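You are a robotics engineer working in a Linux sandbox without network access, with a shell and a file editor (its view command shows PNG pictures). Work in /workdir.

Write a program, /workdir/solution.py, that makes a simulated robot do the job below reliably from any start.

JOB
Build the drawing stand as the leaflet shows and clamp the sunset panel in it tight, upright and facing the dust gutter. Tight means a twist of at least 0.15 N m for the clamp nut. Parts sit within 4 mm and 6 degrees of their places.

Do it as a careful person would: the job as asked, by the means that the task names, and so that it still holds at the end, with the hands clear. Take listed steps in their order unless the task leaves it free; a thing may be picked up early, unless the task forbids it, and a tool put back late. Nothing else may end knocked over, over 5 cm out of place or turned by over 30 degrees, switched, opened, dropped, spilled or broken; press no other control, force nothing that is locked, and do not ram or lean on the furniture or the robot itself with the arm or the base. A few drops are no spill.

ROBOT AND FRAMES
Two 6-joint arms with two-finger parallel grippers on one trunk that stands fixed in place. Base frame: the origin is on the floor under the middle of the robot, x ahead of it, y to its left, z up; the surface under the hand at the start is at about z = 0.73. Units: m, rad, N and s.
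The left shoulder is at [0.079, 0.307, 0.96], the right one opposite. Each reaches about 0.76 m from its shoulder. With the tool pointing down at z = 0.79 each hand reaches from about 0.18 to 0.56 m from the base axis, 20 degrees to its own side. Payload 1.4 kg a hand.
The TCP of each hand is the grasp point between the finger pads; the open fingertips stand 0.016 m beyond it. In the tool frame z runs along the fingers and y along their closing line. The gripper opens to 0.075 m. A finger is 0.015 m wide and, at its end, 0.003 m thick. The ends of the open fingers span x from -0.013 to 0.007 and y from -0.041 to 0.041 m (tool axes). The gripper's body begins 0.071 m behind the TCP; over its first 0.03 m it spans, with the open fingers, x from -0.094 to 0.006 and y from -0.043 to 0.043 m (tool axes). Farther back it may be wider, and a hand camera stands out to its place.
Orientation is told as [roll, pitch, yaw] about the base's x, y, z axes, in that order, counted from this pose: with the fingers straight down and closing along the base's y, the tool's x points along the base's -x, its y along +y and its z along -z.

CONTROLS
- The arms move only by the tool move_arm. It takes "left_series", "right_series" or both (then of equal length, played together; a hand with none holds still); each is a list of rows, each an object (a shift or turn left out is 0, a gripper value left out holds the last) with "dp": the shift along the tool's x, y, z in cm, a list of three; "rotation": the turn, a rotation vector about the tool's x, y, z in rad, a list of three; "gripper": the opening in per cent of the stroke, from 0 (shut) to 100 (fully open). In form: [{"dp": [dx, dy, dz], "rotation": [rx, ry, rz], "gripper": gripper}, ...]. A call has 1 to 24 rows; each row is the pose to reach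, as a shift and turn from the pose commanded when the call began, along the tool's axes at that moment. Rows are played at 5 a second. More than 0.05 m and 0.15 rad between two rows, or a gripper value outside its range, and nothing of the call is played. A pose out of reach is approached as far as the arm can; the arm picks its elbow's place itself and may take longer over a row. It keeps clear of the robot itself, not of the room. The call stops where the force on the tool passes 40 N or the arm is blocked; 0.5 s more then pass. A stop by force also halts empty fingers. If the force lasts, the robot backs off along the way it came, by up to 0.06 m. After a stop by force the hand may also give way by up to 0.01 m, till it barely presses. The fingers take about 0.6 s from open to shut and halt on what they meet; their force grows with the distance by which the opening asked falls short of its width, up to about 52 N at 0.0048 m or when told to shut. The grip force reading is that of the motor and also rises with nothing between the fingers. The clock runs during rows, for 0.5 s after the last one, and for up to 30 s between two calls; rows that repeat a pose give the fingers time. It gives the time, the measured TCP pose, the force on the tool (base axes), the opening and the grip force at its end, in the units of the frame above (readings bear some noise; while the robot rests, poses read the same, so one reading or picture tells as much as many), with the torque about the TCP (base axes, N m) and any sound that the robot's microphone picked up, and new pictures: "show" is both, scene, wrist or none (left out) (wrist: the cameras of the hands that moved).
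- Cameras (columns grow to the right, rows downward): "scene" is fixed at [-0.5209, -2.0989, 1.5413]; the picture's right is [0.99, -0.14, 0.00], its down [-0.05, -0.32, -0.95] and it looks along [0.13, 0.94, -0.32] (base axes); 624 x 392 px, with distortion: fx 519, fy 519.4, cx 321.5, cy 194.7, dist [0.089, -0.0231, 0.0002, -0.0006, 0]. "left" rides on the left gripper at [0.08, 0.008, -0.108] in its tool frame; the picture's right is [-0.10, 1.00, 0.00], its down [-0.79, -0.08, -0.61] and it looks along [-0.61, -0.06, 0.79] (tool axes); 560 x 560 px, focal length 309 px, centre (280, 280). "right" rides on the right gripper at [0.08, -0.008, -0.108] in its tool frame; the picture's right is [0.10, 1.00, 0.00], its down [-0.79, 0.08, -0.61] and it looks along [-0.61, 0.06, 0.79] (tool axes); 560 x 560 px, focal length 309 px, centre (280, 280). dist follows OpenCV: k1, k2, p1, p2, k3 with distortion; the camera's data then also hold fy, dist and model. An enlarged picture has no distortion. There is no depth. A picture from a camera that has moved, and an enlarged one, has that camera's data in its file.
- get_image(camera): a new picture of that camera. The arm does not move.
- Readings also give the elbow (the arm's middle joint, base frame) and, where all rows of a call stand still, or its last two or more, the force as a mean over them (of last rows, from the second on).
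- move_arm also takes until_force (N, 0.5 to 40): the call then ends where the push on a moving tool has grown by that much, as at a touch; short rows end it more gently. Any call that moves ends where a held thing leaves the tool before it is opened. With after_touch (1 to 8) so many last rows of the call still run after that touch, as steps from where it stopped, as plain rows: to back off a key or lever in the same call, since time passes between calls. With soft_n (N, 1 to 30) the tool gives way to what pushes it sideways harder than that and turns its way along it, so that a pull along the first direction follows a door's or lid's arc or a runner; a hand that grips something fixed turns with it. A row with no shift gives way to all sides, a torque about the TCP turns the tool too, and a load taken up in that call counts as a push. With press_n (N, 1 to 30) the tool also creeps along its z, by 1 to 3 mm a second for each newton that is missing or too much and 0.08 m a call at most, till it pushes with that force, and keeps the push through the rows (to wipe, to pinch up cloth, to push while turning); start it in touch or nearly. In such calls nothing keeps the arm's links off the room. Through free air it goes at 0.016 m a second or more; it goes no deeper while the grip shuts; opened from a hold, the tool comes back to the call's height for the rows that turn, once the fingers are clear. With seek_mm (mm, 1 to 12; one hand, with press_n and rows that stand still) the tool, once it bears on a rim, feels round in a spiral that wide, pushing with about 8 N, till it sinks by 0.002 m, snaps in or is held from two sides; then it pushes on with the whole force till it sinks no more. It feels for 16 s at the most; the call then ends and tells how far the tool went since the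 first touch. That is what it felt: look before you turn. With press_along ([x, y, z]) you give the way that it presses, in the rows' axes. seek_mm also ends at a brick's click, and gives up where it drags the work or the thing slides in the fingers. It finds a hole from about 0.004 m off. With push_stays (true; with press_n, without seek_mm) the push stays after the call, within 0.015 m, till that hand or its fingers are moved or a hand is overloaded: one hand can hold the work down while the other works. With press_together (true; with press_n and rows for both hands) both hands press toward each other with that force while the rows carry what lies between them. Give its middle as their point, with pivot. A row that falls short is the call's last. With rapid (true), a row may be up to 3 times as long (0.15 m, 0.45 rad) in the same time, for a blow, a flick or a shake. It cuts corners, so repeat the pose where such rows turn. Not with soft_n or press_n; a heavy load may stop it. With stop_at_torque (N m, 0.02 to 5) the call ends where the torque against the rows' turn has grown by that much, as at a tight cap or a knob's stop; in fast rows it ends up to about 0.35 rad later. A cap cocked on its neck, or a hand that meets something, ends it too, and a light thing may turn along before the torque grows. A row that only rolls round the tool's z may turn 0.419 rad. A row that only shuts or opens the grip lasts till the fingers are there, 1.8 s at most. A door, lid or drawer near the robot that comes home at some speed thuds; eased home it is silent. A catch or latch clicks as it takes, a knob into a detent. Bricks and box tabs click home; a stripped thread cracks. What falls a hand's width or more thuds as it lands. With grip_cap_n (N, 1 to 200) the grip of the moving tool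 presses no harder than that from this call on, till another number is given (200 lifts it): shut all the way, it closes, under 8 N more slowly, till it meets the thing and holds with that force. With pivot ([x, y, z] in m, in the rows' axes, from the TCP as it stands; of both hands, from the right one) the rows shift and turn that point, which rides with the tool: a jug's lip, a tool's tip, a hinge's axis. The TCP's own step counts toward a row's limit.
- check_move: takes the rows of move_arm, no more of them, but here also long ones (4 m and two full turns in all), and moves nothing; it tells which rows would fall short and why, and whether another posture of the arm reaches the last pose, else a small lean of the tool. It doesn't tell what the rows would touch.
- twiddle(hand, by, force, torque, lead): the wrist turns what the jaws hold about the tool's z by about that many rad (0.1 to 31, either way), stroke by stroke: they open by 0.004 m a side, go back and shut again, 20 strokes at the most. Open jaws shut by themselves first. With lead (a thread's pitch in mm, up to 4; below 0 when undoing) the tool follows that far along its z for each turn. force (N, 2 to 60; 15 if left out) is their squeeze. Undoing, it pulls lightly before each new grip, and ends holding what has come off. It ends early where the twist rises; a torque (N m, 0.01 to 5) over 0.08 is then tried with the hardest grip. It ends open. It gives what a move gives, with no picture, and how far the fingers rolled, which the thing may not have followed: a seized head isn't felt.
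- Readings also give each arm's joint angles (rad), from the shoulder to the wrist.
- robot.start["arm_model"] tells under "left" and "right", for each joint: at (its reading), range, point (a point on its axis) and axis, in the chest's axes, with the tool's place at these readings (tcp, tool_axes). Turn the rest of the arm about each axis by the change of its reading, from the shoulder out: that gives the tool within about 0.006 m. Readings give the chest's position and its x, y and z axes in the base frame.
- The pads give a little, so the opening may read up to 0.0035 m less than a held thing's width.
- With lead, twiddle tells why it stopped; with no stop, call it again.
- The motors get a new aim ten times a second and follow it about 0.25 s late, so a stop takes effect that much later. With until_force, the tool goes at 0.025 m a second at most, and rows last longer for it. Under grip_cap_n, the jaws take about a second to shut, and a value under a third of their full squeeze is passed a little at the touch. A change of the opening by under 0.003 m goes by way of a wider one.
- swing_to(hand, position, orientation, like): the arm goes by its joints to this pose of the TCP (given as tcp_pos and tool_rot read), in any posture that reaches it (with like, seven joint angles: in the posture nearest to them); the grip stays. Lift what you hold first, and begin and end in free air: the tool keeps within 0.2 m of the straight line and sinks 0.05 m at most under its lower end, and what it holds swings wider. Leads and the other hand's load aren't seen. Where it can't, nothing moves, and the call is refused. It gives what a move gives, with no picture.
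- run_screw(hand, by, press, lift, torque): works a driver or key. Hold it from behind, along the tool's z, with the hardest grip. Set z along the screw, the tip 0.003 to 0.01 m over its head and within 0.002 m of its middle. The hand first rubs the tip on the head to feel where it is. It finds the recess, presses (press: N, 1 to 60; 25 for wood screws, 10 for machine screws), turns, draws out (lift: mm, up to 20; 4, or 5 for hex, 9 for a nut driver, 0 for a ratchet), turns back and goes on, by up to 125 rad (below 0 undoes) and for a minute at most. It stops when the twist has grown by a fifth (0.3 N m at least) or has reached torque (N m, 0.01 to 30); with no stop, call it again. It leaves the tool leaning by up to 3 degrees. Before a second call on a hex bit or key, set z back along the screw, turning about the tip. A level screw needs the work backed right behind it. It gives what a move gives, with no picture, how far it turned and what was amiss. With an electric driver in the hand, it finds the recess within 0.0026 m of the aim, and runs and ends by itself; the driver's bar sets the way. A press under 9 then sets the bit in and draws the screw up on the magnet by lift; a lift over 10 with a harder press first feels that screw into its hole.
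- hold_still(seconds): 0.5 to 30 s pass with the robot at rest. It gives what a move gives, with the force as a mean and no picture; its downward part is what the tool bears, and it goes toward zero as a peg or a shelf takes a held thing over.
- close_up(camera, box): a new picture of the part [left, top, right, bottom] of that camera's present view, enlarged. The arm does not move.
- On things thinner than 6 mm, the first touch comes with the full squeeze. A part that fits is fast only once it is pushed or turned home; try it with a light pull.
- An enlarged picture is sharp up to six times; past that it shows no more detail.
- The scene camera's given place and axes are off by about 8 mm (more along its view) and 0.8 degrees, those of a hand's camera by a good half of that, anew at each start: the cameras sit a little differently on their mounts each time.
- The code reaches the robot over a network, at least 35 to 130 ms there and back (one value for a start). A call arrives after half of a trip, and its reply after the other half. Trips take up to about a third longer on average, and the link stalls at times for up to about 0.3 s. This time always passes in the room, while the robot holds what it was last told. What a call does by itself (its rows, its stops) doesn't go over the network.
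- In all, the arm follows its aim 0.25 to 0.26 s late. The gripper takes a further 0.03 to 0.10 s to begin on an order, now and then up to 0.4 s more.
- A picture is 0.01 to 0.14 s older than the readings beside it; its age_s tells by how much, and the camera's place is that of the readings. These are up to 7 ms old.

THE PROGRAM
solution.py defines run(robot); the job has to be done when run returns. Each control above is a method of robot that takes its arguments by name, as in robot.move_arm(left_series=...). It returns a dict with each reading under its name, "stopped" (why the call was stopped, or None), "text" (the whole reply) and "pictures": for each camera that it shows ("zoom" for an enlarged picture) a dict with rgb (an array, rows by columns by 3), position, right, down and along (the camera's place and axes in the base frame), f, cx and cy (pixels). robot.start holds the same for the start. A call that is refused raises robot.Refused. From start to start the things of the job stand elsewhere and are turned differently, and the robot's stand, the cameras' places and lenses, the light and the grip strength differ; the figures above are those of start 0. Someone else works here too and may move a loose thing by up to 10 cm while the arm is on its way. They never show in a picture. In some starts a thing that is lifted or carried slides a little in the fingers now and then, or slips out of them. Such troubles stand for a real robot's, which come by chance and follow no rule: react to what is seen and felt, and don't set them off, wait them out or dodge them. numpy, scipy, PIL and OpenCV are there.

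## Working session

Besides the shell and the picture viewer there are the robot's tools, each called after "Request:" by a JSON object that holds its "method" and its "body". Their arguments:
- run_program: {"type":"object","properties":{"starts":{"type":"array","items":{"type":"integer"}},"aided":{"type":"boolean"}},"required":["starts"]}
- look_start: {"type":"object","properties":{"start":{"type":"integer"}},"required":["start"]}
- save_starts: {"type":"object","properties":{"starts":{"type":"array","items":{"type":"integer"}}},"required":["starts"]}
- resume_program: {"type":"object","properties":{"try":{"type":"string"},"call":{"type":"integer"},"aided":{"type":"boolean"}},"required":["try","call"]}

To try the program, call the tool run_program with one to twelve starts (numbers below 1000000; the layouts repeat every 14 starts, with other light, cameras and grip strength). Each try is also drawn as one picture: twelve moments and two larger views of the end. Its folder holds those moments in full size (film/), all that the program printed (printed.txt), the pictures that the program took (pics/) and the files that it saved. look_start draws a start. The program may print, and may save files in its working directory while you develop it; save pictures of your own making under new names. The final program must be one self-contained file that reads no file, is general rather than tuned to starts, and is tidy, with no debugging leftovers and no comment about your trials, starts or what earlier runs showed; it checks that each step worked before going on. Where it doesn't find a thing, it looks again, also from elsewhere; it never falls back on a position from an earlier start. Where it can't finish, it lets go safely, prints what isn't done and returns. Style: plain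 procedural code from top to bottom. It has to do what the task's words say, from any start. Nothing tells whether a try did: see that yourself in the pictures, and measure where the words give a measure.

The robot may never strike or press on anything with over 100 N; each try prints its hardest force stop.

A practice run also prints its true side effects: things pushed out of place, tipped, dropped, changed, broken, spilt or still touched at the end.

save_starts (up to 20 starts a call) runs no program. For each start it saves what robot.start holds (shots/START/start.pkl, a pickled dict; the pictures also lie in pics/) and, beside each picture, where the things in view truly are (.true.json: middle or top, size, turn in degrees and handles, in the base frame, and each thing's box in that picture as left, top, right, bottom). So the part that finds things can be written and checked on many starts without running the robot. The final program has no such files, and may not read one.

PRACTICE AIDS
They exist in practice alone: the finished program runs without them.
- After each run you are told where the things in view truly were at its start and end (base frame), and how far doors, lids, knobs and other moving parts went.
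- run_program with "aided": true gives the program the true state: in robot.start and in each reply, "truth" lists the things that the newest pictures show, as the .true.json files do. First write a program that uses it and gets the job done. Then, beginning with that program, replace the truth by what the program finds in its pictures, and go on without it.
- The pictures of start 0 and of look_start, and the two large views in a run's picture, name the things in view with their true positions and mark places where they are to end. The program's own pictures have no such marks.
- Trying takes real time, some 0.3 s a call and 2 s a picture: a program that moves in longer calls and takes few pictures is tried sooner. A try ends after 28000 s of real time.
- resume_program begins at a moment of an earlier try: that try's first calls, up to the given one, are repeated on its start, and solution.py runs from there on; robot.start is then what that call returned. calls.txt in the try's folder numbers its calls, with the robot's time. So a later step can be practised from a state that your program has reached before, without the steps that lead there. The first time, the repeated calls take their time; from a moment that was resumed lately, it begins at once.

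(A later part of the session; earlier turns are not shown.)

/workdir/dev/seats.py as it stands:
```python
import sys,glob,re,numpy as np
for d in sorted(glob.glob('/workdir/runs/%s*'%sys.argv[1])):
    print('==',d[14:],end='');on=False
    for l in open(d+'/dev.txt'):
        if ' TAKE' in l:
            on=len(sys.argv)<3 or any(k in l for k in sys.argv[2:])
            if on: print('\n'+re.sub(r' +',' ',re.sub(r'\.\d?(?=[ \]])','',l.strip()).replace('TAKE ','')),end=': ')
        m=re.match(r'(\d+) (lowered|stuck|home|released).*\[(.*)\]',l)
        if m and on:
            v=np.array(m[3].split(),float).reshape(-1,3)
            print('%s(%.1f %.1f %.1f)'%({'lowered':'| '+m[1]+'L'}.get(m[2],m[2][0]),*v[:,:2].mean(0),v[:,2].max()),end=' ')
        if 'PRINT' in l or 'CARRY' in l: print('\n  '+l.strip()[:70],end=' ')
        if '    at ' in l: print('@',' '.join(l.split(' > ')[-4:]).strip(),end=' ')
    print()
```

Request:
{"method": "run_program", "body": {"starts": [68,69,70,71,72,73,74,79]}}

```text
start 68: the program ran to its end; ended at 1204 s after 662 calls; force stops 0; side effects: none; picture: runs/056_start68/film.png
truly, at the start (base frame, m): stand base middle [0.439, -0.037, 0.761], turned 16.0 degrees; stand post middle [0.467, -0.275, 0.748], turned -180.0 degrees; stand post middle [0.523, -0.275, 0.748], turned -180.0 degrees; head rail middle [0.745, -0.348, 0.762], turned 94.0 degrees; grooved ledge middle [0.477, 0.235, 0.751], turned -90.0 degrees; dust gutter middle [0.598, 0.248, 0.749], turned -106.0 degrees; sunset panel middle [0.659, -0.225, 0.829], turned -90.0 degrees; panel clamp middle [0.359, 0.212, 0.741], turned -99.0 degrees; clamp nut middle [0.549, -0.407, 0.739], turned 103.0 degrees; press nut middle [0.485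, 0.4, 0.737], turned -90.0 degrees; press nut middle [0.485, 0.47, 0.737], turned -90.0 degrees; rammer middle [0.552, 0.435, 0.756], turned -90.0 degrees; rammer middle [0.552, 0.383, 0.756], turned -90.0 degrees; rammer middle [0.552, 0.487, 0.756], turned -90.0 degrees; rammer holder middle [0.575, 0.435, 0.74], turned -90.0 degrees; rammer middle [0.598, 0.409, 0.756], turned -90.0 degrees
truly, at the end (base frame, m): stand base middle [0.33, -0.1, 0.752], turned -90.0 degrees; stand post middle [0.371, -0.17, 0.835], turned -91.0 degrees; stand post middle [0.37, -0.03, 0.835], turned 89.0 degrees; head rail middle [0.37, -0.1, 0.933], turned -90.0 degrees; grooved ledge middle [0.342, -0.101, 0.772], turned -90.0 degrees; dust gutter middle [0.295, -0.1, 0.765], turned -89.0 degrees; sunset panel middle [0.353, -0.102, 0.85], turned -90.0 degrees; panel clamp middle [0.362, -0.1, 0.931], turned -90.0 degrees; clamp nut middle [0.37, -0.1, 0.949], turned 135.0 degrees; press nut middle [0.485, 0.4, 0.737], turned -90.0 degrees; press nut middle [0.485, 0.47, 0.737], turned -90.0 degrees; rammer middle [0.552, 0.383, 0.756], turned -90.0 degrees; rammer middle [0.552, 0.435, 0.756], turned -90.0 degrees; rammer middle [0.552, 0.487, 0.756], turned -90.0 degrees; rammer middle [0.598, 0.409, 0.756], turned -90.0 degrees
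Trouble: the post 1 slipped out of the fingers
Trouble: the rail slipped out of the fingers
The stand is built and the panel is clamped; the nut took 0.35 N m.

start 69: the program ran to its end; ended at 1095 s after 578 calls; force stops 0; side effects: none; picture: runs/056_start69/film.png
truly, at the start (base frame, m): stand base middle [0.525, 0.053, 0.761], turned 3.0 degrees; stand post middle [0.483, -0.192, 0.748], turned -179.0 degrees; stand post middle [0.539, -0.191, 0.748], turned -179.0 degrees; head rail middle [0.604, -0.332, 0.761], turned -81.0 degrees; grooved ledge middle [0.346, 0.259, 0.742], turned -126.0 degrees; dust gutter middle [0.484, 0.337, 0.749], turned 105.0 degrees; sunset panel middle [0.674, -0.138, 0.829], turned -89.0 degrees; panel clamp middle [0.673, 0.201, 0.75], turned 101.0 degrees; clamp nut middle [0.334, -0.026, 0.737], turned -49.0 degrees
truly, at the end (base frame, m): stand base middle [0.329, -0.099, 0.752], turned -89.0 degrees; stand post middle [0.37, -0.169, 0.835], turned -90.0 degrees; stand post middle [0.368, -0.028, 0.835], turned -90.0 degrees; head rail middle [0.369, -0.098, 0.934], turned 91.0 degrees; grooved ledge middle [0.341, -0.099, 0.772], turned -89.0 degrees; dust gutter middle [0.295, -0.101, 0.765], turned 91.0 degrees; sunset panel middle [0.351, -0.098, 0.85], turned -90.0 degrees; panel clamp middle [0.361, -0.098, 0.931], turned -89.0 degrees; clamp nut middle [0.369, -0.098, 0.949], turned 166.0 degrees; press nut middle [0.485, 0.5, 0.737], turned -90.0 degrees; rammer middle [0.552, 0.483, 0.756], turned -90.0 degrees; press nut middle [0.485, 0.57, 0.737], turned -90.0 degrees; rammer middle [0.552, 0.535, 0.756], turned -90.0 degrees
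The stand is built and the panel is clamped; the nut took 0.34 N m.

start 70: the program ran to its end; ended at 995 s after 512 calls; force stops 0; side effects: none; picture: runs/056_start70/film.png
truly, at the start (base frame, m): stand base middle [0.411, 0.019, 0.759], turned -160.0 degrees; stand post middle [0.467, -0.275, 0.748], turned -180.0 degrees; stand post middle [0.523, -0.275, 0.748], turned -180.0 degrees; head rail middle [0.579, -0.275, 0.762], turned -90.0 degrees; grooved ledge middle [0.409, 0.205, 0.749], turned -175.0 degrees; dust gutter middle [0.545, 0.235, 0.749], turned -90.0 degrees; sunset panel middle [0.659, -0.225, 0.829], turned -90.0 degrees; panel clamp middle [0.672, 0.112, 0.75], turned 14.0 degrees; clamp nut middle [0.592, -0.465, 0.737], turned 171.0 degrees; press nut middle [0.485, 0.4, 0.737], turned -90.0 degrees; press nut middle [0.485, 0.47, 0.737], turned -90.0 degrees; rammer middle [0.552, 0.435, 0.756], turned -90.0 degrees; rammer middle [0.552, 0.383, 0.756], turned -90.0 degrees; rammer middle [0.552, 0.487, 0.756], turned -90.0 degrees; rammer holder middle [0.575, 0.435, 0.74], turned -90.0 degrees; rammer middle [0.598, 0.409, 0.756], turned -90.0 degrees
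truly, at the end (base frame, m): stand base middle [0.327, -0.101, 0.752], turned -91.0 degrees; stand post middle [0.367, -0.171, 0.835], turned -91.0 degrees; stand post middle [0.368, -0.031, 0.835], turned 89.0 degrees; head rail middle [0.367, -0.101, 0.934], turned -91.0 degrees; grooved ledge middle [0.339, -0.102, 0.772], turned -91.0 degrees; dust gutter middle [0.292, -0.101, 0.765], turned -91.0 degrees; sunset panel middle [0.349, -0.103, 0.85], turned -91.0 degrees; panel clamp middle [0.36, -0.1, 0.931], turned -91.0 degrees; clamp nut middle [0.367, -0.101, 0.949], turned -173.0 degrees; press nut middle [0.485, 0.4, 0.737], turned -90.0 degrees; press nut middle [0.485, 0.47, 0.737], turned -90.0 degrees; rammer middle [0.552, 0.383, 0.756], turned -90.0 degrees; rammer middle [0.552, 0.435, 0.756], turned -90.0 degrees; rammer middle [0.552, 0.487, 0.756], turned -90.0 degrees; rammer middle [0.598, 0.409, 0.756], turned -90.0 degrees
The stand is built and the panel is clamped; the nut took 0.46 N m.

start 71: the program ran to its end; ended at 1252 s after 666 calls; force stops 0; side effects: none; picture: runs/056_start71/film.png
truly, at the start (base frame, m): stand base middle [0.349, 0.023, 0.759], turned -19.0 degrees; stand post middle [0.417, -0.225, 0.748], turned 180.0 degrees; stand post middle [0.473, -0.225, 0.748], turned 180.0 degrees; head rail middle [0.26, -0.277, 0.753], turned 66.0 degrees; grooved ledge middle [0.457, 0.285, 0.751], turned -70.0 degrees; dust gutter middle [0.324, 0.285, 0.74], turned -67.0 degrees; sunset panel middle [0.609, -0.175, 0.829], turned -90.0 degrees; panel clamp middle [0.568, 0.24, 0.75], turned 57.0 degrees; clamp nut middle [0.622, -0.422, 0.737], turned 62.0 degrees; slotted block middle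 [0.607, -0.175, 0.753], turned -90.0 degrees; drawing board middle [0.632, 0.025, 0.734], turned -90.0 degrees
truly, at the end (base frame, m): stand base middle [0.315, -0.099, 0.752], turned -91.0 degrees; stand post middle [0.354, -0.17, 0.835], turned -92.0 degrees; stand post middle [0.356, -0.029, 0.835], turned 88.0 degrees; head rail middle [0.355, -0.1, 0.934], turned 89.0 degrees; grooved ledge middle [0.327, -0.099, 0.772], turned -91.0 degrees; dust gutter middle [0.28, -0.099, 0.765], turned -91.0 degrees; sunset panel middle [0.337, -0.097, 0.85], turned -91.0 degrees; panel clamp middle [0.347, -0.099, 0.931], turned -90.0 degrees; clamp nut middle [0.355, -0.1, 0.949], turned 32.0 degrees; rammer holder middle [0.525, 0.485, 0.74], turned -90.0 degrees
Trouble: the post 1 slipped out of the fingers
Trouble: the rail slipped out of the fingers
The stand is built and the panel is clamped; the nut took 0.35 N m.

start 72: the program ran to its end; ended at 1317 s after 684 calls; force stops 0; side effects: none; picture: runs/056_start72/film.png
truly, at the start (base frame, m): stand base middle [0.433, 0.075, 0.761], turned 81.0 degrees; stand post middle [0.419, -0.185, 0.748], turned 180.0 degrees; stand post middle [0.475, -0.185, 0.748], turned 180.0 degrees; head rail middle [0.613, -0.32, 0.761], turned -30.0 degrees; grooved ledge middle [0.604, 0.166, 0.751], turned -70.0 degrees; dust gutter middle [0.547, 0.378, 0.749], turned -25.0 degrees; sunset panel middle [0.611, -0.135, 0.829], turned -90.0 degrees; panel clamp middle [0.38, 0.277, 0.746], turned 112.0 degrees; clamp nut middle [0.339, -0.134, 0.737], turned 119.0 degrees; press nut middle [0.435, 0.5, 0.737], turned -90.0 degrees; press nut middle [0.435, 0.57, 0.737], turned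 -90.0 degrees; rammer middle [0.502, 0.483, 0.756], turned -90.0 degrees; rammer middle [0.502, 0.535, 0.756], turned -90.0 degrees; rammer middle [0.548, 0.509, 0.756], turned -90.0 degrees; rammer holder middle [0.525, 0.535, 0.74], turned -90.0 degrees; rammer middle [0.548, 0.561, 0.756], turned -90.0 degrees
truly, at the end (base frame, m): stand base middle [0.316, -0.097, 0.752], turned -91.0 degrees; stand post middle [0.354, -0.168, 0.835], turned -92.0 degrees; stand post middle [0.357, -0.028, 0.835], turned 88.0 degrees; head rail middle [0.356, -0.097, 0.933], turned 89.0 degrees; grooved ledge middle [0.328, -0.098, 0.772], turned -91.0 degrees; sunset panel middle [0.338, -0.1, 0.85], turned -92.0 degrees; panel clamp middle [0.348, -0.097, 0.931], turned -91.0 degrees; clamp nut middle [0.356, -0.097, 0.949], turned -173.0 degrees; press nut middle [0.435, 0.5, 0.737], turned -90.0 degrees; rammer middle [0.502, 0.483, 0.756], turned -90.0 degrees; press nut middle [0.435, 0.57, 0.737], turned -90.0 degrees; rammer middle [0.502, 0.535, 0.756], turned -90.0 degrees; rammer middle [0.502, 0.587, 0.756], turned -90.0 degrees; rammer holder middle [0.525, 0.535, 0.74], turned -90.0 degrees
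Trouble: the post 1 slipped out of the fingers
Trouble: the post 1 is not where it was
Trouble: the ledge slipped out of the fingers
The stand is built and the panel is clamped; the nut took 0.42 N m.

start 73: the program ran to its end; ended at 1103 s after 602 calls; force stops 0; side effects: none; picture: runs/056_start73/film.png
truly, at the start (base frame, m): stand base middle [0.423, 0.033, 0.76], turned 3.0 degrees; stand post middle [0.467, -0.175, 0.748], turned -180.0 degrees; stand post middle [0.523, -0.175, 0.748], turned -180.0 degrees; head rail middle [0.579, -0.175, 0.762], turned -90.0 degrees; grooved ledge middle [0.529, 0.35, 0.751], turned -102.0 degrees; dust gutter middle [0.259, 0.29, 0.74], turned -88.0 degrees; sunset panel middle [0.659, -0.125, 0.829], turned -90.0 degrees; panel clamp middle [0.644, 0.346, 0.75], turned -143.0 degrees; clamp nut middle [0.288, -0.126, 0.737], turned -16.0 degrees; press nut middle [0.485, 0.5, 0.737], turned -90.0 degrees; press nut middle [0.485, 0.57, 0.737], turned -90.0 degrees; rammer middle [0.552, 0.483, 0.756], turned -90.0 degrees; rammer middle [0.552, 0.535, 0.756], turned -90.0 degrees; rammer middle [0.552, 0.587, 0.756], turned -90.0 degrees; rammer holder middle [0.575, 0.535, 0.74], turned -90.0 degrees; rammer middle [0.598, 0.509, 0.756], turned -90.0 degrees
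truly, at the end (base frame, m): stand base middle [0.324, -0.102, 0.752], turned -88.0 degrees; stand post middle [0.366, -0.17, 0.835], turned 91.0 degrees; stand post middle [0.361, -0.03, 0.835], turned -89.0 degrees; head rail middle [0.363, -0.1, 0.933], turned -88.0 degrees; grooved ledge middle [0.335, -0.101, 0.772], turned -88.0 degrees; dust gutter middle [0.288, -0.104, 0.765], turned 92.0 degrees; sunset panel middle [0.345, -0.099, 0.85], turned -88.0 degrees; panel clamp middle [0.356, -0.101, 0.931], turned -88.0 degrees; clamp nut middle [0.363, -0.1, 0.949], turned -164.0 degrees; press nut middle [0.485, 0.5, 0.737], turned -90.0 degrees; rammer middle [0.552, 0.483, 0.756], turned -90.0 degrees; press nut middle [0.485, 0.57, 0.737], turned -90.0 degrees; rammer middle [0.552, 0.535, 0.756], turned -90.0 degrees
The stand is built and the panel is clamped; the nut took 0.37 N m.

start 74: the program ran to its end; ended at 1073 s after 566 calls; force stops 0; side effects: none; picture: runs/056_start74/film.png
truly, at the start (base frame, m): stand base middle [0.354, 0.014, 0.76], turned -39.0 degrees; stand post middle [0.417, -0.238, 0.748], turned -178.0 degrees; stand post middle [0.473, -0.236, 0.748], turned -178.0 degrees; head rail middle [0.645, -0.397, 0.759], turned -38.0 degrees; grooved ledge middle [0.352, 0.265, 0.75], turned -50.0 degrees; dust gutter middle [0.474, 0.275, 0.749], turned -88.0 degrees; sunset panel middle [0.607, -0.18, 0.829], turned -88.0 degrees; panel clamp middle [0.552, 0.324, 0.75], turned 161.0 degrees; clamp nut middle [0.621, -0.024, 0.746], turned -118.0 degrees
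truly, at the end (base frame, m): stand base middle [0.313, -0.1, 0.752], turned -88.0 degrees; stand post middle [0.355, -0.168, 0.835], turned -89.0 degrees; stand post middle [0.351, -0.028, 0.835], turned -89.0 degrees; head rail middle [0.353, -0.098, 0.933], turned 91.0 degrees; grooved ledge middle [0.325, -0.099, 0.772], turned -89.0 degrees; dust gutter middle [0.278, -0.101, 0.765], turned 92.0 degrees; sunset panel middle [0.335, -0.097, 0.85], turned -89.0 degrees; panel clamp middle [0.345, -0.098, 0.931], turned -88.0 degrees; clamp nut middle [0.353, -0.098, 0.949], turned -68.0 degrees; press nut middle [0.435, 0.5, 0.737], turned -90.0 degrees; rammer middle [0.502, 0.483, 0.756], turned -90.0 degrees; rammer middle [0.502, 0.535, 0.756], turned -90.0 degrees; press nut middle [0.435, 0.57, 0.737], turned -90.0 degrees; rammer middle [0.548, 0.509, 0.756], turned -90.0 degrees; rammer middle [0.502, 0.587, 0.756], turned -90.0 degrees; rammer holder middle [0.525, 0.535, 0.74], turned -90.0 degrees
Trouble: the hands lost their hold on the base
The stand is built and the panel is clamped; the nut took 0.38 N m.

start 79: the program ran to its end; ended at 1135 s after 625 calls; force stops 0; side effects: none; picture: runs/056_start79/film.png
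truly, at the start (base frame, m): stand base middle [0.417, 0.059, 0.76], turned -176.0 degrees; stand post middle [0.462, -0.186, 0.748], turned -180.0 degrees; stand post middle [0.518, -0.186, 0.748], turned -180.0 degrees; head rail middle [0.629, -0.323, 0.761], turned 36.0 degrees; grooved ledge middle [0.416, 0.253, 0.749], turned 53.0 degrees; dust gutter middle [0.556, 0.279, 0.749], turned 107.0 degrees; sunset panel middle [0.654, -0.136, 0.829], turned -90.0 degrees; panel clamp middle [0.463, 0.398, 0.75], turned 138.0 degrees; clamp nut middle [0.499, -0.304, 0.746], turned 127.0 degrees; press nut middle [0.485, 0.5, 0.737], turned -90.0 degrees; rammer middle [0.552, 0.483, 0.756], turned -90.0 degrees; rammer middle [0.552, 0.535, 0.756], turned -90.0 degrees; rammer middle [0.598, 0.509, 0.756], turned -90.0 degrees; rammer holder middle [0.575, 0.535, 0.74], turned -90.0 degrees; rammer middle [0.598, 0.561, 0.756], turned -90.0 degrees
truly, at the end (base frame, m): stand base middle [0.327, -0.101, 0.752], turned -89.0 degrees; stand post middle [0.368, -0.17, 0.835], turned 90.0 degrees; stand post middle [0.366, -0.03, 0.835], turned -89.0 degrees; head rail middle [0.367, -0.1, 0.933], turned 91.0 degrees; grooved ledge middle [0.339, -0.101, 0.772], turned -89.0 degrees; dust gutter middle [0.291, -0.102, 0.765], turned -89.0 degrees; sunset panel middle [0.349, -0.1, 0.85], turned -90.0 degrees; panel clamp middle [0.359, -0.099, 0.931], turned -89.0 degrees; clamp nut middle [0.367, -0.1, 0.949], turned 104.0 degrees
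The stand is built and the panel is clamped; the nut took 0.44 N m.
```

```bash
cd /workdir; cat mk.sh; cat chk.sh; ls; ls src; wc -l src/*; python dev/seats.py 056 2>&1 | tail -40
```

```text
#!/bin/bash
# mk.sh            -> final solution;  mk.sh exp.py -> with the dev harness and that experiment
cd /workdir; export LC_ALL=C
if [ -z "$1" ]; then cat src/[pq][0-9]*.py > solution.py; else cat src/[pq][0-9]*.py dev/harness.py "$1" > solution.py; fi
python -c "import ast;ast.parse(open('/workdir/solution.py').read())"
cd /workdir; python - <<'F'
import importlib.util,sys
spec=importlib.util.spec_from_file_location('s','/workdir/solution.py');m=importlib.util.module_from_spec(spec);spec.loader.exec_module(m)
import builtins,dis,types
def names(c):
    for i in dis.get_instructions(c):
        if i.opname=='LOAD_GLOBAL': yield i.argval
    for k in c.co_consts:
        if isinstance(k,types.CodeType): yield from names(k)
code=compile(open('/workdir/solution.py').read(),'s','exec')
print('undefined:',{n for n in names(code) if not hasattr(m,n) and not hasattr(builtins,n)})
F
chk.sh
dev
mk.sh
pics
runs
shots
sm.sh
solution.py
src
start0
tmp
p1_frames.py
p2_models.py
p3_filter.py
p4_edges.py
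p5_motion.py
p6_look.py
p6z_find.py
p7_grasp.py
p8_build.py
p9_fit.py
q1_nut.py
q2_job.py
   190 src/p1_frames.py
   148 src/p2_models.py
   142 src/p3_filter.py
   204 src/p4_edges.py
   333 src/p5_motion.py
   126 src/p6_look.py
   305 src/p6z_find.py
   311 src/p7_grasp.py
   156 src/p8_build.py
   288 src/p9_fit.py
    70 src/q1_nut.py
    59 src/q2_job.py
  2332 total
26 nut right [-0 0 19 0 -0 0] skew 0.00 cost 21 [ 285 -270 730]: 
  41 CARRY [421.5  33.3 738.6] [ 325. -100.  730.] cost 3.2 
60 post 1 right [ 0 8 -71 -1702 1702 793] skew 0.00 cost 0 True: | 83L(0.6 -0.8 15.3) h(0.4 -0.5 0.8) r(0.0 0.0 0.0) 
124 post 2 left [ 0 9 -51 -1643 -1643 -855] skew 0.00 cost 1 True: | 165L(-0.7 1.2 20.3) s(-1.9 -0.7 21.4) | 173L(1.6 -2.5 12.1) h(0.6 -0.3 1.5) r(0.0 0.0 0.0) 
183 ledge left [ -31 0 21 0 -174 0 ] skew 0.00 cost 4 True: | 209L(-0.1 0.7 8.6) h(-0.3 -0.2 0.5) r(0.0 0.0 0.0) 
218 gutter left [-0 0 23 0 -0 0] skew 0.00 cost 0 True: r(0.0 0.0 0.0) 
276 rail right [ -1 0 19 -410 0 3114] skew 0.15 cost 0 True: | 300L(2.6 -1.7 15.1) h(2.7 -0.9 1.7) r(0.0 0.0 0.0) 
310 panel left [ -90 0 72 0 -1309 0 ] skew 0.30 cost 1 True: | 339L(-3.1 0.5 11.9) h(-2.4 -1.5 1.5) r(0.0 0.0 -0.0) 
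355 clamp left [ 3 -0 20 813 -0 3034] skew 0.00 cost 2 [495 -90 739]: 
371 clamp right [ 1 -0 20 410 -0 3114] skew 0.00 cost 0 True: | 393L(0.9 -0.9 19.8) h(0.4 -0.3 0.6) r(0.0 0.0 0.0) 
434 nut right [ -1 -0 18 228 61 -2609] skew 0.00 cost 0 True: | 456L(0.5 -1.0 4.7) h(-0.2 -0.1 0.4) r(0.0 0.0 -0.0) 
  602 PRINT The stand is built and the panel is clamped; the nut took 0. 
== 056_start74
  26 CARRY [353.9  13.9 739. ] [ 307.6 -100.   730. ] cost 0.8 
  40 PRINT Trouble: the hands lost their hold on the base @ next_move place_base carry_base carry_base 
  68 CARRY [364.2  10.4 739.6] [ 307.4 -100.   730. ] cost 0.8 
  86 CARRY [310.7 -99.4 733.7] [ 307.2 -100.   730. ] cost 0.4 
106 post 1 right [ 0 8 71 -681 -681 -1461] skew 0.00 cost 1 True: | 128L(0.5 -0.9 16.0) h(0.2 0.0 0.7) r(0.0 0.0 -0.0) 
140 post 2 right [ 0 8 71 -681 -681 -1461] skew 0.00 cost 0 True: | 161L(0.6 -0.9 15.3) h(0.6 -0.6 0.6) r(0.0 0.0 0.0) 
172 ledge left [ -31 0 21 0 -174 0 ] skew 0.00 cost 4 True: | 196L(-0.7 0.0 8.7) h(-0.2 -0.1 0.4) r(0.0 0.0 0.0) 
232 gutter left [ 0 -0 23 0 -0 3141] skew 0.00 cost 0 True: r(0.0 0.0 0.0) 
270 rail right [ 3 -0 18 944 -0 2996] skew 0.00 cost 0 True: | 292L(2.8 -1.4 14.7) h(0.5 -0.9 1.4) r(0.0 0.0 0.0) 
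302 panel left [ -90 0 72 0 -1309 0 ] skew 0.05 cost 0 True: | 330L(-2.6 0.2 11.2) h(-1.2 0.0 1.5) r(0.0 0.0 0.0) 
345 clamp left [ 0 0 23 -0 -0 -1570] skew 0.00 cost 1 [460 -0 739]: 
361 clamp right [ 1 -0 20 273 -0 3129] skew 0.00 cost 0 True: | 382L(-0.3 -0.8 20.1) h(0.8 -0.5 0.1) r(0.0 0.0 0.0) 
393 nut right [ 6 -0 18 944 -0 2996] skew 0.15 cost 1 True: | 413L(1.2 -0.9 3.0) h(0.0 -0.5 0.5) r(0.0 0.0 -0.0) 
  566 PRINT The stand is built and the panel is clamped; the nut took 0. 
== 056_start79
  26 CARRY [418.   58.3 739.5] [350.1  40.  735.6] cost 2.1 
  44 CARRY [353.2  43.3 737.2] [ 325. -100.  730.] cost 0.8 
66 post 1 right [ 0 9 45 -1144 -1144 -1249] skew 0.00 cost 1 True: | 92L(-1.1 -0.8 16.0) h(-1.0 -0.2 1.7) r(0.0 0.0 0.0) 
103 post 2 left [ 0 7 -32 -1760 -1760 -729 ] skew 0.00 cost 0 True: | 130L(-2.1 1.8 20.4) s(-1.9 0.0 21.9) | 138L(0.5 -2.2 13.4) h(0.1 -0.3 1.9) r(0.0 0.0 0.0) 
149 ledge left [ -31 0 21 0 -174 0 ] skew 0.00 cost 4 True: | 188L(-1.6 -1.3 13.8) s(-2.9 -1.6 14.6) | 211L(-0.9 -0.3 8.5) h(-0.2 0.1 1.2) r(0.0 0.0 0.0) 
220 gutter left [-0 0 23 0 -0 0] skew 0.00 cost 0 True: r(0.0 0.0 0.0) 
272 rail right [ -2 0 19 0 -436 0 ] skew 0.00 cost 0 True: | 292L(1.1 0.1 16.5) h(-0.1 1.0 0.5) r(0.0 0.0 -0.0) 
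302 panel right [ 86 0 74 0 1047 0 ] skew 0.35 cost 1 True: | 341L(0.9 0.2 15.3) s(4.1 1.7 27.5) | 351L(3.3 0.1 11.9) h(-1.1 1.1 1.5) r(0.0 0.0 -0.0) 
393 clamp left [ 0 -0 21 0 -0 3141] skew 0.00 cost 1 [390 90 730]: 
408 clamp right [ 1 -0 20 273 -0 3129] skew 0.00 cost 0 True: | 435L(-0.9 -1.3 19.7) h(-0.2 -0.5 0.1) r(0.0 0.0 0.0) 
446 nut right [ 1 -0 18 273 -0 3129] skew 0.00 cost 0 True: | 470L(0.6 -0.5 4.7) h(0.0 -0.2 0.6) r(0.0 0.0 -0.0) 
  625 PRINT The stand is built and the panel is clamped; the nut took 0. 
```

```bash
cd /workdir; ./mk.sh && ./chk.sh; wc -l solution.py; grep -n "open(\|pickle\|truth\|imwrite\|\.save\|harness" solution.py; grep -n "print(" solution.py; head -40 solution.py; cp solution.py tmp/solution_1650.py
```

```text
undefined: set()
2332 solution.py
2312:        print("Trouble:", trouble)
2331:        print(f"The stand is built and the panel is clamped; the nut took {w.nut_twist:.2f} N m.")
2333:        print("Not done:", *(f"the {part.name} is not in its place;" for part in loose_parts(w)), "the nut is not tight.")
"""Build the drawing stand and clamp the sunset panel in it.

The hand cameras find the parts by their outlines and follow them by their edges. One Kalman filter holds the
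places of all parts and the errors of both arms, so each picture also calibrates the arm that took it.
Poses are 4 x 4 matrices, small motions are twists (shift, then rotation vector), lengths are metres.
"""
import itertools
import math
from types import SimpleNamespace

import cv2
import numpy as np
from scipy.sparse.csgraph import dijkstra
from scipy.spatial.transform import Rotation

PI = math.pi
MM = 1e-3
TABLE_Z = 0.73
BOARD_Z = 0.739
X, Y, Z = 0, 1, 2
inv = np.linalg.inv
norm = np.linalg.norm


class Failed(Exception):
    """A step did not work out."""


# ---------------------------------------------------------------- frames

def frame(position=(0, 0, 0), rotation=np.eye(3)):
    position = np.asarray(position, float)
    T = np.zeros(np.broadcast_shapes(position.shape[:-1], rotation.shape[:-2]) + (4, 4))
    T[..., :3, :3], T[..., :3, 3], T[..., 3, 3] = rotation, position, 1
    return T


def shift(x=0.0, y=0.0, z=0.0):
    return frame(np.stack(np.broadcast_arrays(x, y, z), -1))
```

```bash
cd /workdir; cat src/q2_job.py src/q1_nut.py
```

```text
# ---------------------------------------------------------------- the job

MOST_MOVES, MOST_TROUBLES = 80, 16


def loose_parts(w):
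    """The parts that are not known to sit in their seats, in the leaflet's order."""
    return [w.things[name] for name in JOINTS if not w.things[name].sits]


def next_move(w):
    """Do the next thing that the job needs."""
    loose = loose_parts(w)
    if any(thing.carrier is None and thing.trust <= 0 for thing in w.things.values()):
        survey(w)
    elif loose and not is_hand(loose[0].carrier) and seems_seated(w, loose[0]):
        check_seat(w, loose[0])
    elif len(loose) == len(JOINTS) and not on_site(w):
        place_base(w)
    elif loose:
        add_part(w, loose[0])
    else:
        tighten(w)


def empty_hands(w):
    for hand in w.hands:
        if held_by(w, hand):
            put_aside(w, held_by(w, hand))
        elif hand.width < 0.003:
            set_grip(w, hand, 0.01)


def attempt(step, w, *arguments):
    """Do a step and tell whether it went well."""
    try:
        step(w, *arguments)
    except (Failed, w.robot.Refused, np.linalg.LinAlgError) as trouble:
        print("Trouble:", trouble)
        return False
    return True


def run(robot):
    w, troubles = new_world(robot), 0
    for _ in range(MOST_MOVES):
        if w.nut_twist >= TIGHT or troubles >= MOST_TROUBLES:
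            break
        if not attempt(next_move, w):
            troubles += 1
            if w.things["base"].trust > 0 and not is_hand(w.things["panel"].carrier):
                attempt(empty_hands, w)
            troubles += 0 if attempt(survey, w) else 3
    attempt(empty_hands, w)
    for hand in w.hands:
        attempt(park, w, hand)
    if w.nut_twist >= TIGHT:
        print(f"The stand is built and the panel is clamped; the nut took {w.nut_twist:.2f} N m.")
    else:
        print("Not done:", *(f"the {part.name} is not in its place;" for part in loose_parts(w)), "the nut is not tight.")# ---------------------------------------------------------------- tightening the nut

NUT_HOME = shift(z=0.032)
THREAD_LEAD = 0.001 / (2 * PI)
ROLL = 1.6
TIGHT = 0.33


def nut_height(w):
    return (w.things["nut"].pose - NUT_HOME)[2, 3]


def nut_grips(hand, foot, rolls):
    """Tool poses that pinch the nut from above and follow it down its thread as they roll."""
    outward = math.atan2(*(foot - hand.shoulder[:3, 3])[1::-1])
    return frame(foot) @ shift(z=0.0195 - THREAD_LEAD * (ROLL - rolls)) @ turn(Z, outward + rolls) @ DOWN @ shift(-0.001)


def twist_felt(w, hand):
    """The twist on the nut by the lesser of two signs: how far the wrist's roll lags its aim, and the torque reading."""
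    lag = (aimed_joints(hand) - hand.joints)[5]
    return min(9.7 * (lag - 0.006), w.reading[hand.name + "_moment"][2] + 0.05)


def turn_nut(w, hand, foot):
    """Turn the pinched nut through one stroke, in shorter steps as it comes home. Gives the twist at the end."""
    roll, felt, near = ROLL, 0.0, nut_height(w) < 0.0016
    while roll > -ROLL and felt < TIGHT:
        step = min(0.12 if felt > 0.14 else 0.32 if near else 0.8, roll + ROLL + 0.001)
        rolls = np.linspace(roll, roll - step, 7)[1:]
        stopped = play(w, [(hand, bearing(hand, nut_grips(hand, foot, rolls), np.zeros(3), 1))])
        roll, felt = roll - step, twist_felt(w, hand)
        if stopped:
            break
    if felt > 0.14:
        ease = (aimed_joints(hand) - hand.joints)[5] + 0.06 * felt
        play(w, [(hand, aimed_joints(hand) - np.outer([0.5, 1], ease * np.eye(6)[5]))])
    return felt


def tighten(w):
    """Screw the nut down, stroke by stroke, until it is home and takes about twice the twist that the job asks."""
    nut, rail, rolls = w.things["nut"], w.things["rail"], np.linspace(-ROLL, ROLL, 9)
    hand = max(w.hands, key=lambda hand: reach(hand, nut_grips(hand, place_of(nut)[:3, 3], rolls))[2].min())
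    park(w, other_hand(w, hand))
    travel(w, hand, postures_for(hand, shift(z=0.018) @ nut_grips(hand, place_of(nut)[:3, 3], rolls[-1])), 0.04)
    for _ in range(24):
        add_doubt(w, nut, [0.0001, 0.0001, 0.0005, 0.001, 0.001, 0.001])
        add_doubt(w, w.things["base"], 0.3 * NUDGED)
        look(w, hand, nut, w.things["clamp"])
        if nut.trust < 0:
            note_fall(w, nut)
            raise Failed("the nut is not on its stud")
        foot = place_of(nut)[:3, 3]
        glide(w, hand, nut_grips(hand, foot, rolls[-1]), 0.008, True)
        set_grip(w, hand, 0)
        gripped = abs(hand.width - 0.0255) < 0.003
        felt = turn_nut(w, hand, foot) if gripped else 0.0
        set_grip(w, hand, 0.04)
        if felt >= TIGHT or not gripped:
            break
        nut.pose = shift(z=-np.clip(nut_height(w), 0, 2 * ROLL * THREAD_LEAD)) @ nut.pose
        back = postures_for(hand, nut_grips(hand, foot, rolls))
        go_through(w, hand, back[back[:, 5] < hand.joints[5]], 0.045)
    glide(w, hand, shift(z=0.018) @ tool_pose(hand), 0.01)
    if felt < TIGHT or nut_height(w) > 0.0025:
        raise Failed("the nut does not come home tight")
    w.nut_twist = felt
```

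```bash
cd /workdir; echo >> src/q2_job.py; ./mk.sh && ./chk.sh; tail -c 200 solution.py | cat -A | tail -3; awk 'length>130' solution.py | wc -l; cp solution.py tmp/solution_1650.py; md5sum solution.py
```

```text
undefined: set()
lt and the panel is clamped; the nut took {w.nut_twist:.2f} N m.")$
    else:$
        print("Not done:", *(f"the {part.name} is not in its place;" for part in loose_parts(w)), "the nut is not tight.")$
16
4b120c69fbf77973688801445b82d473  solution.py
```

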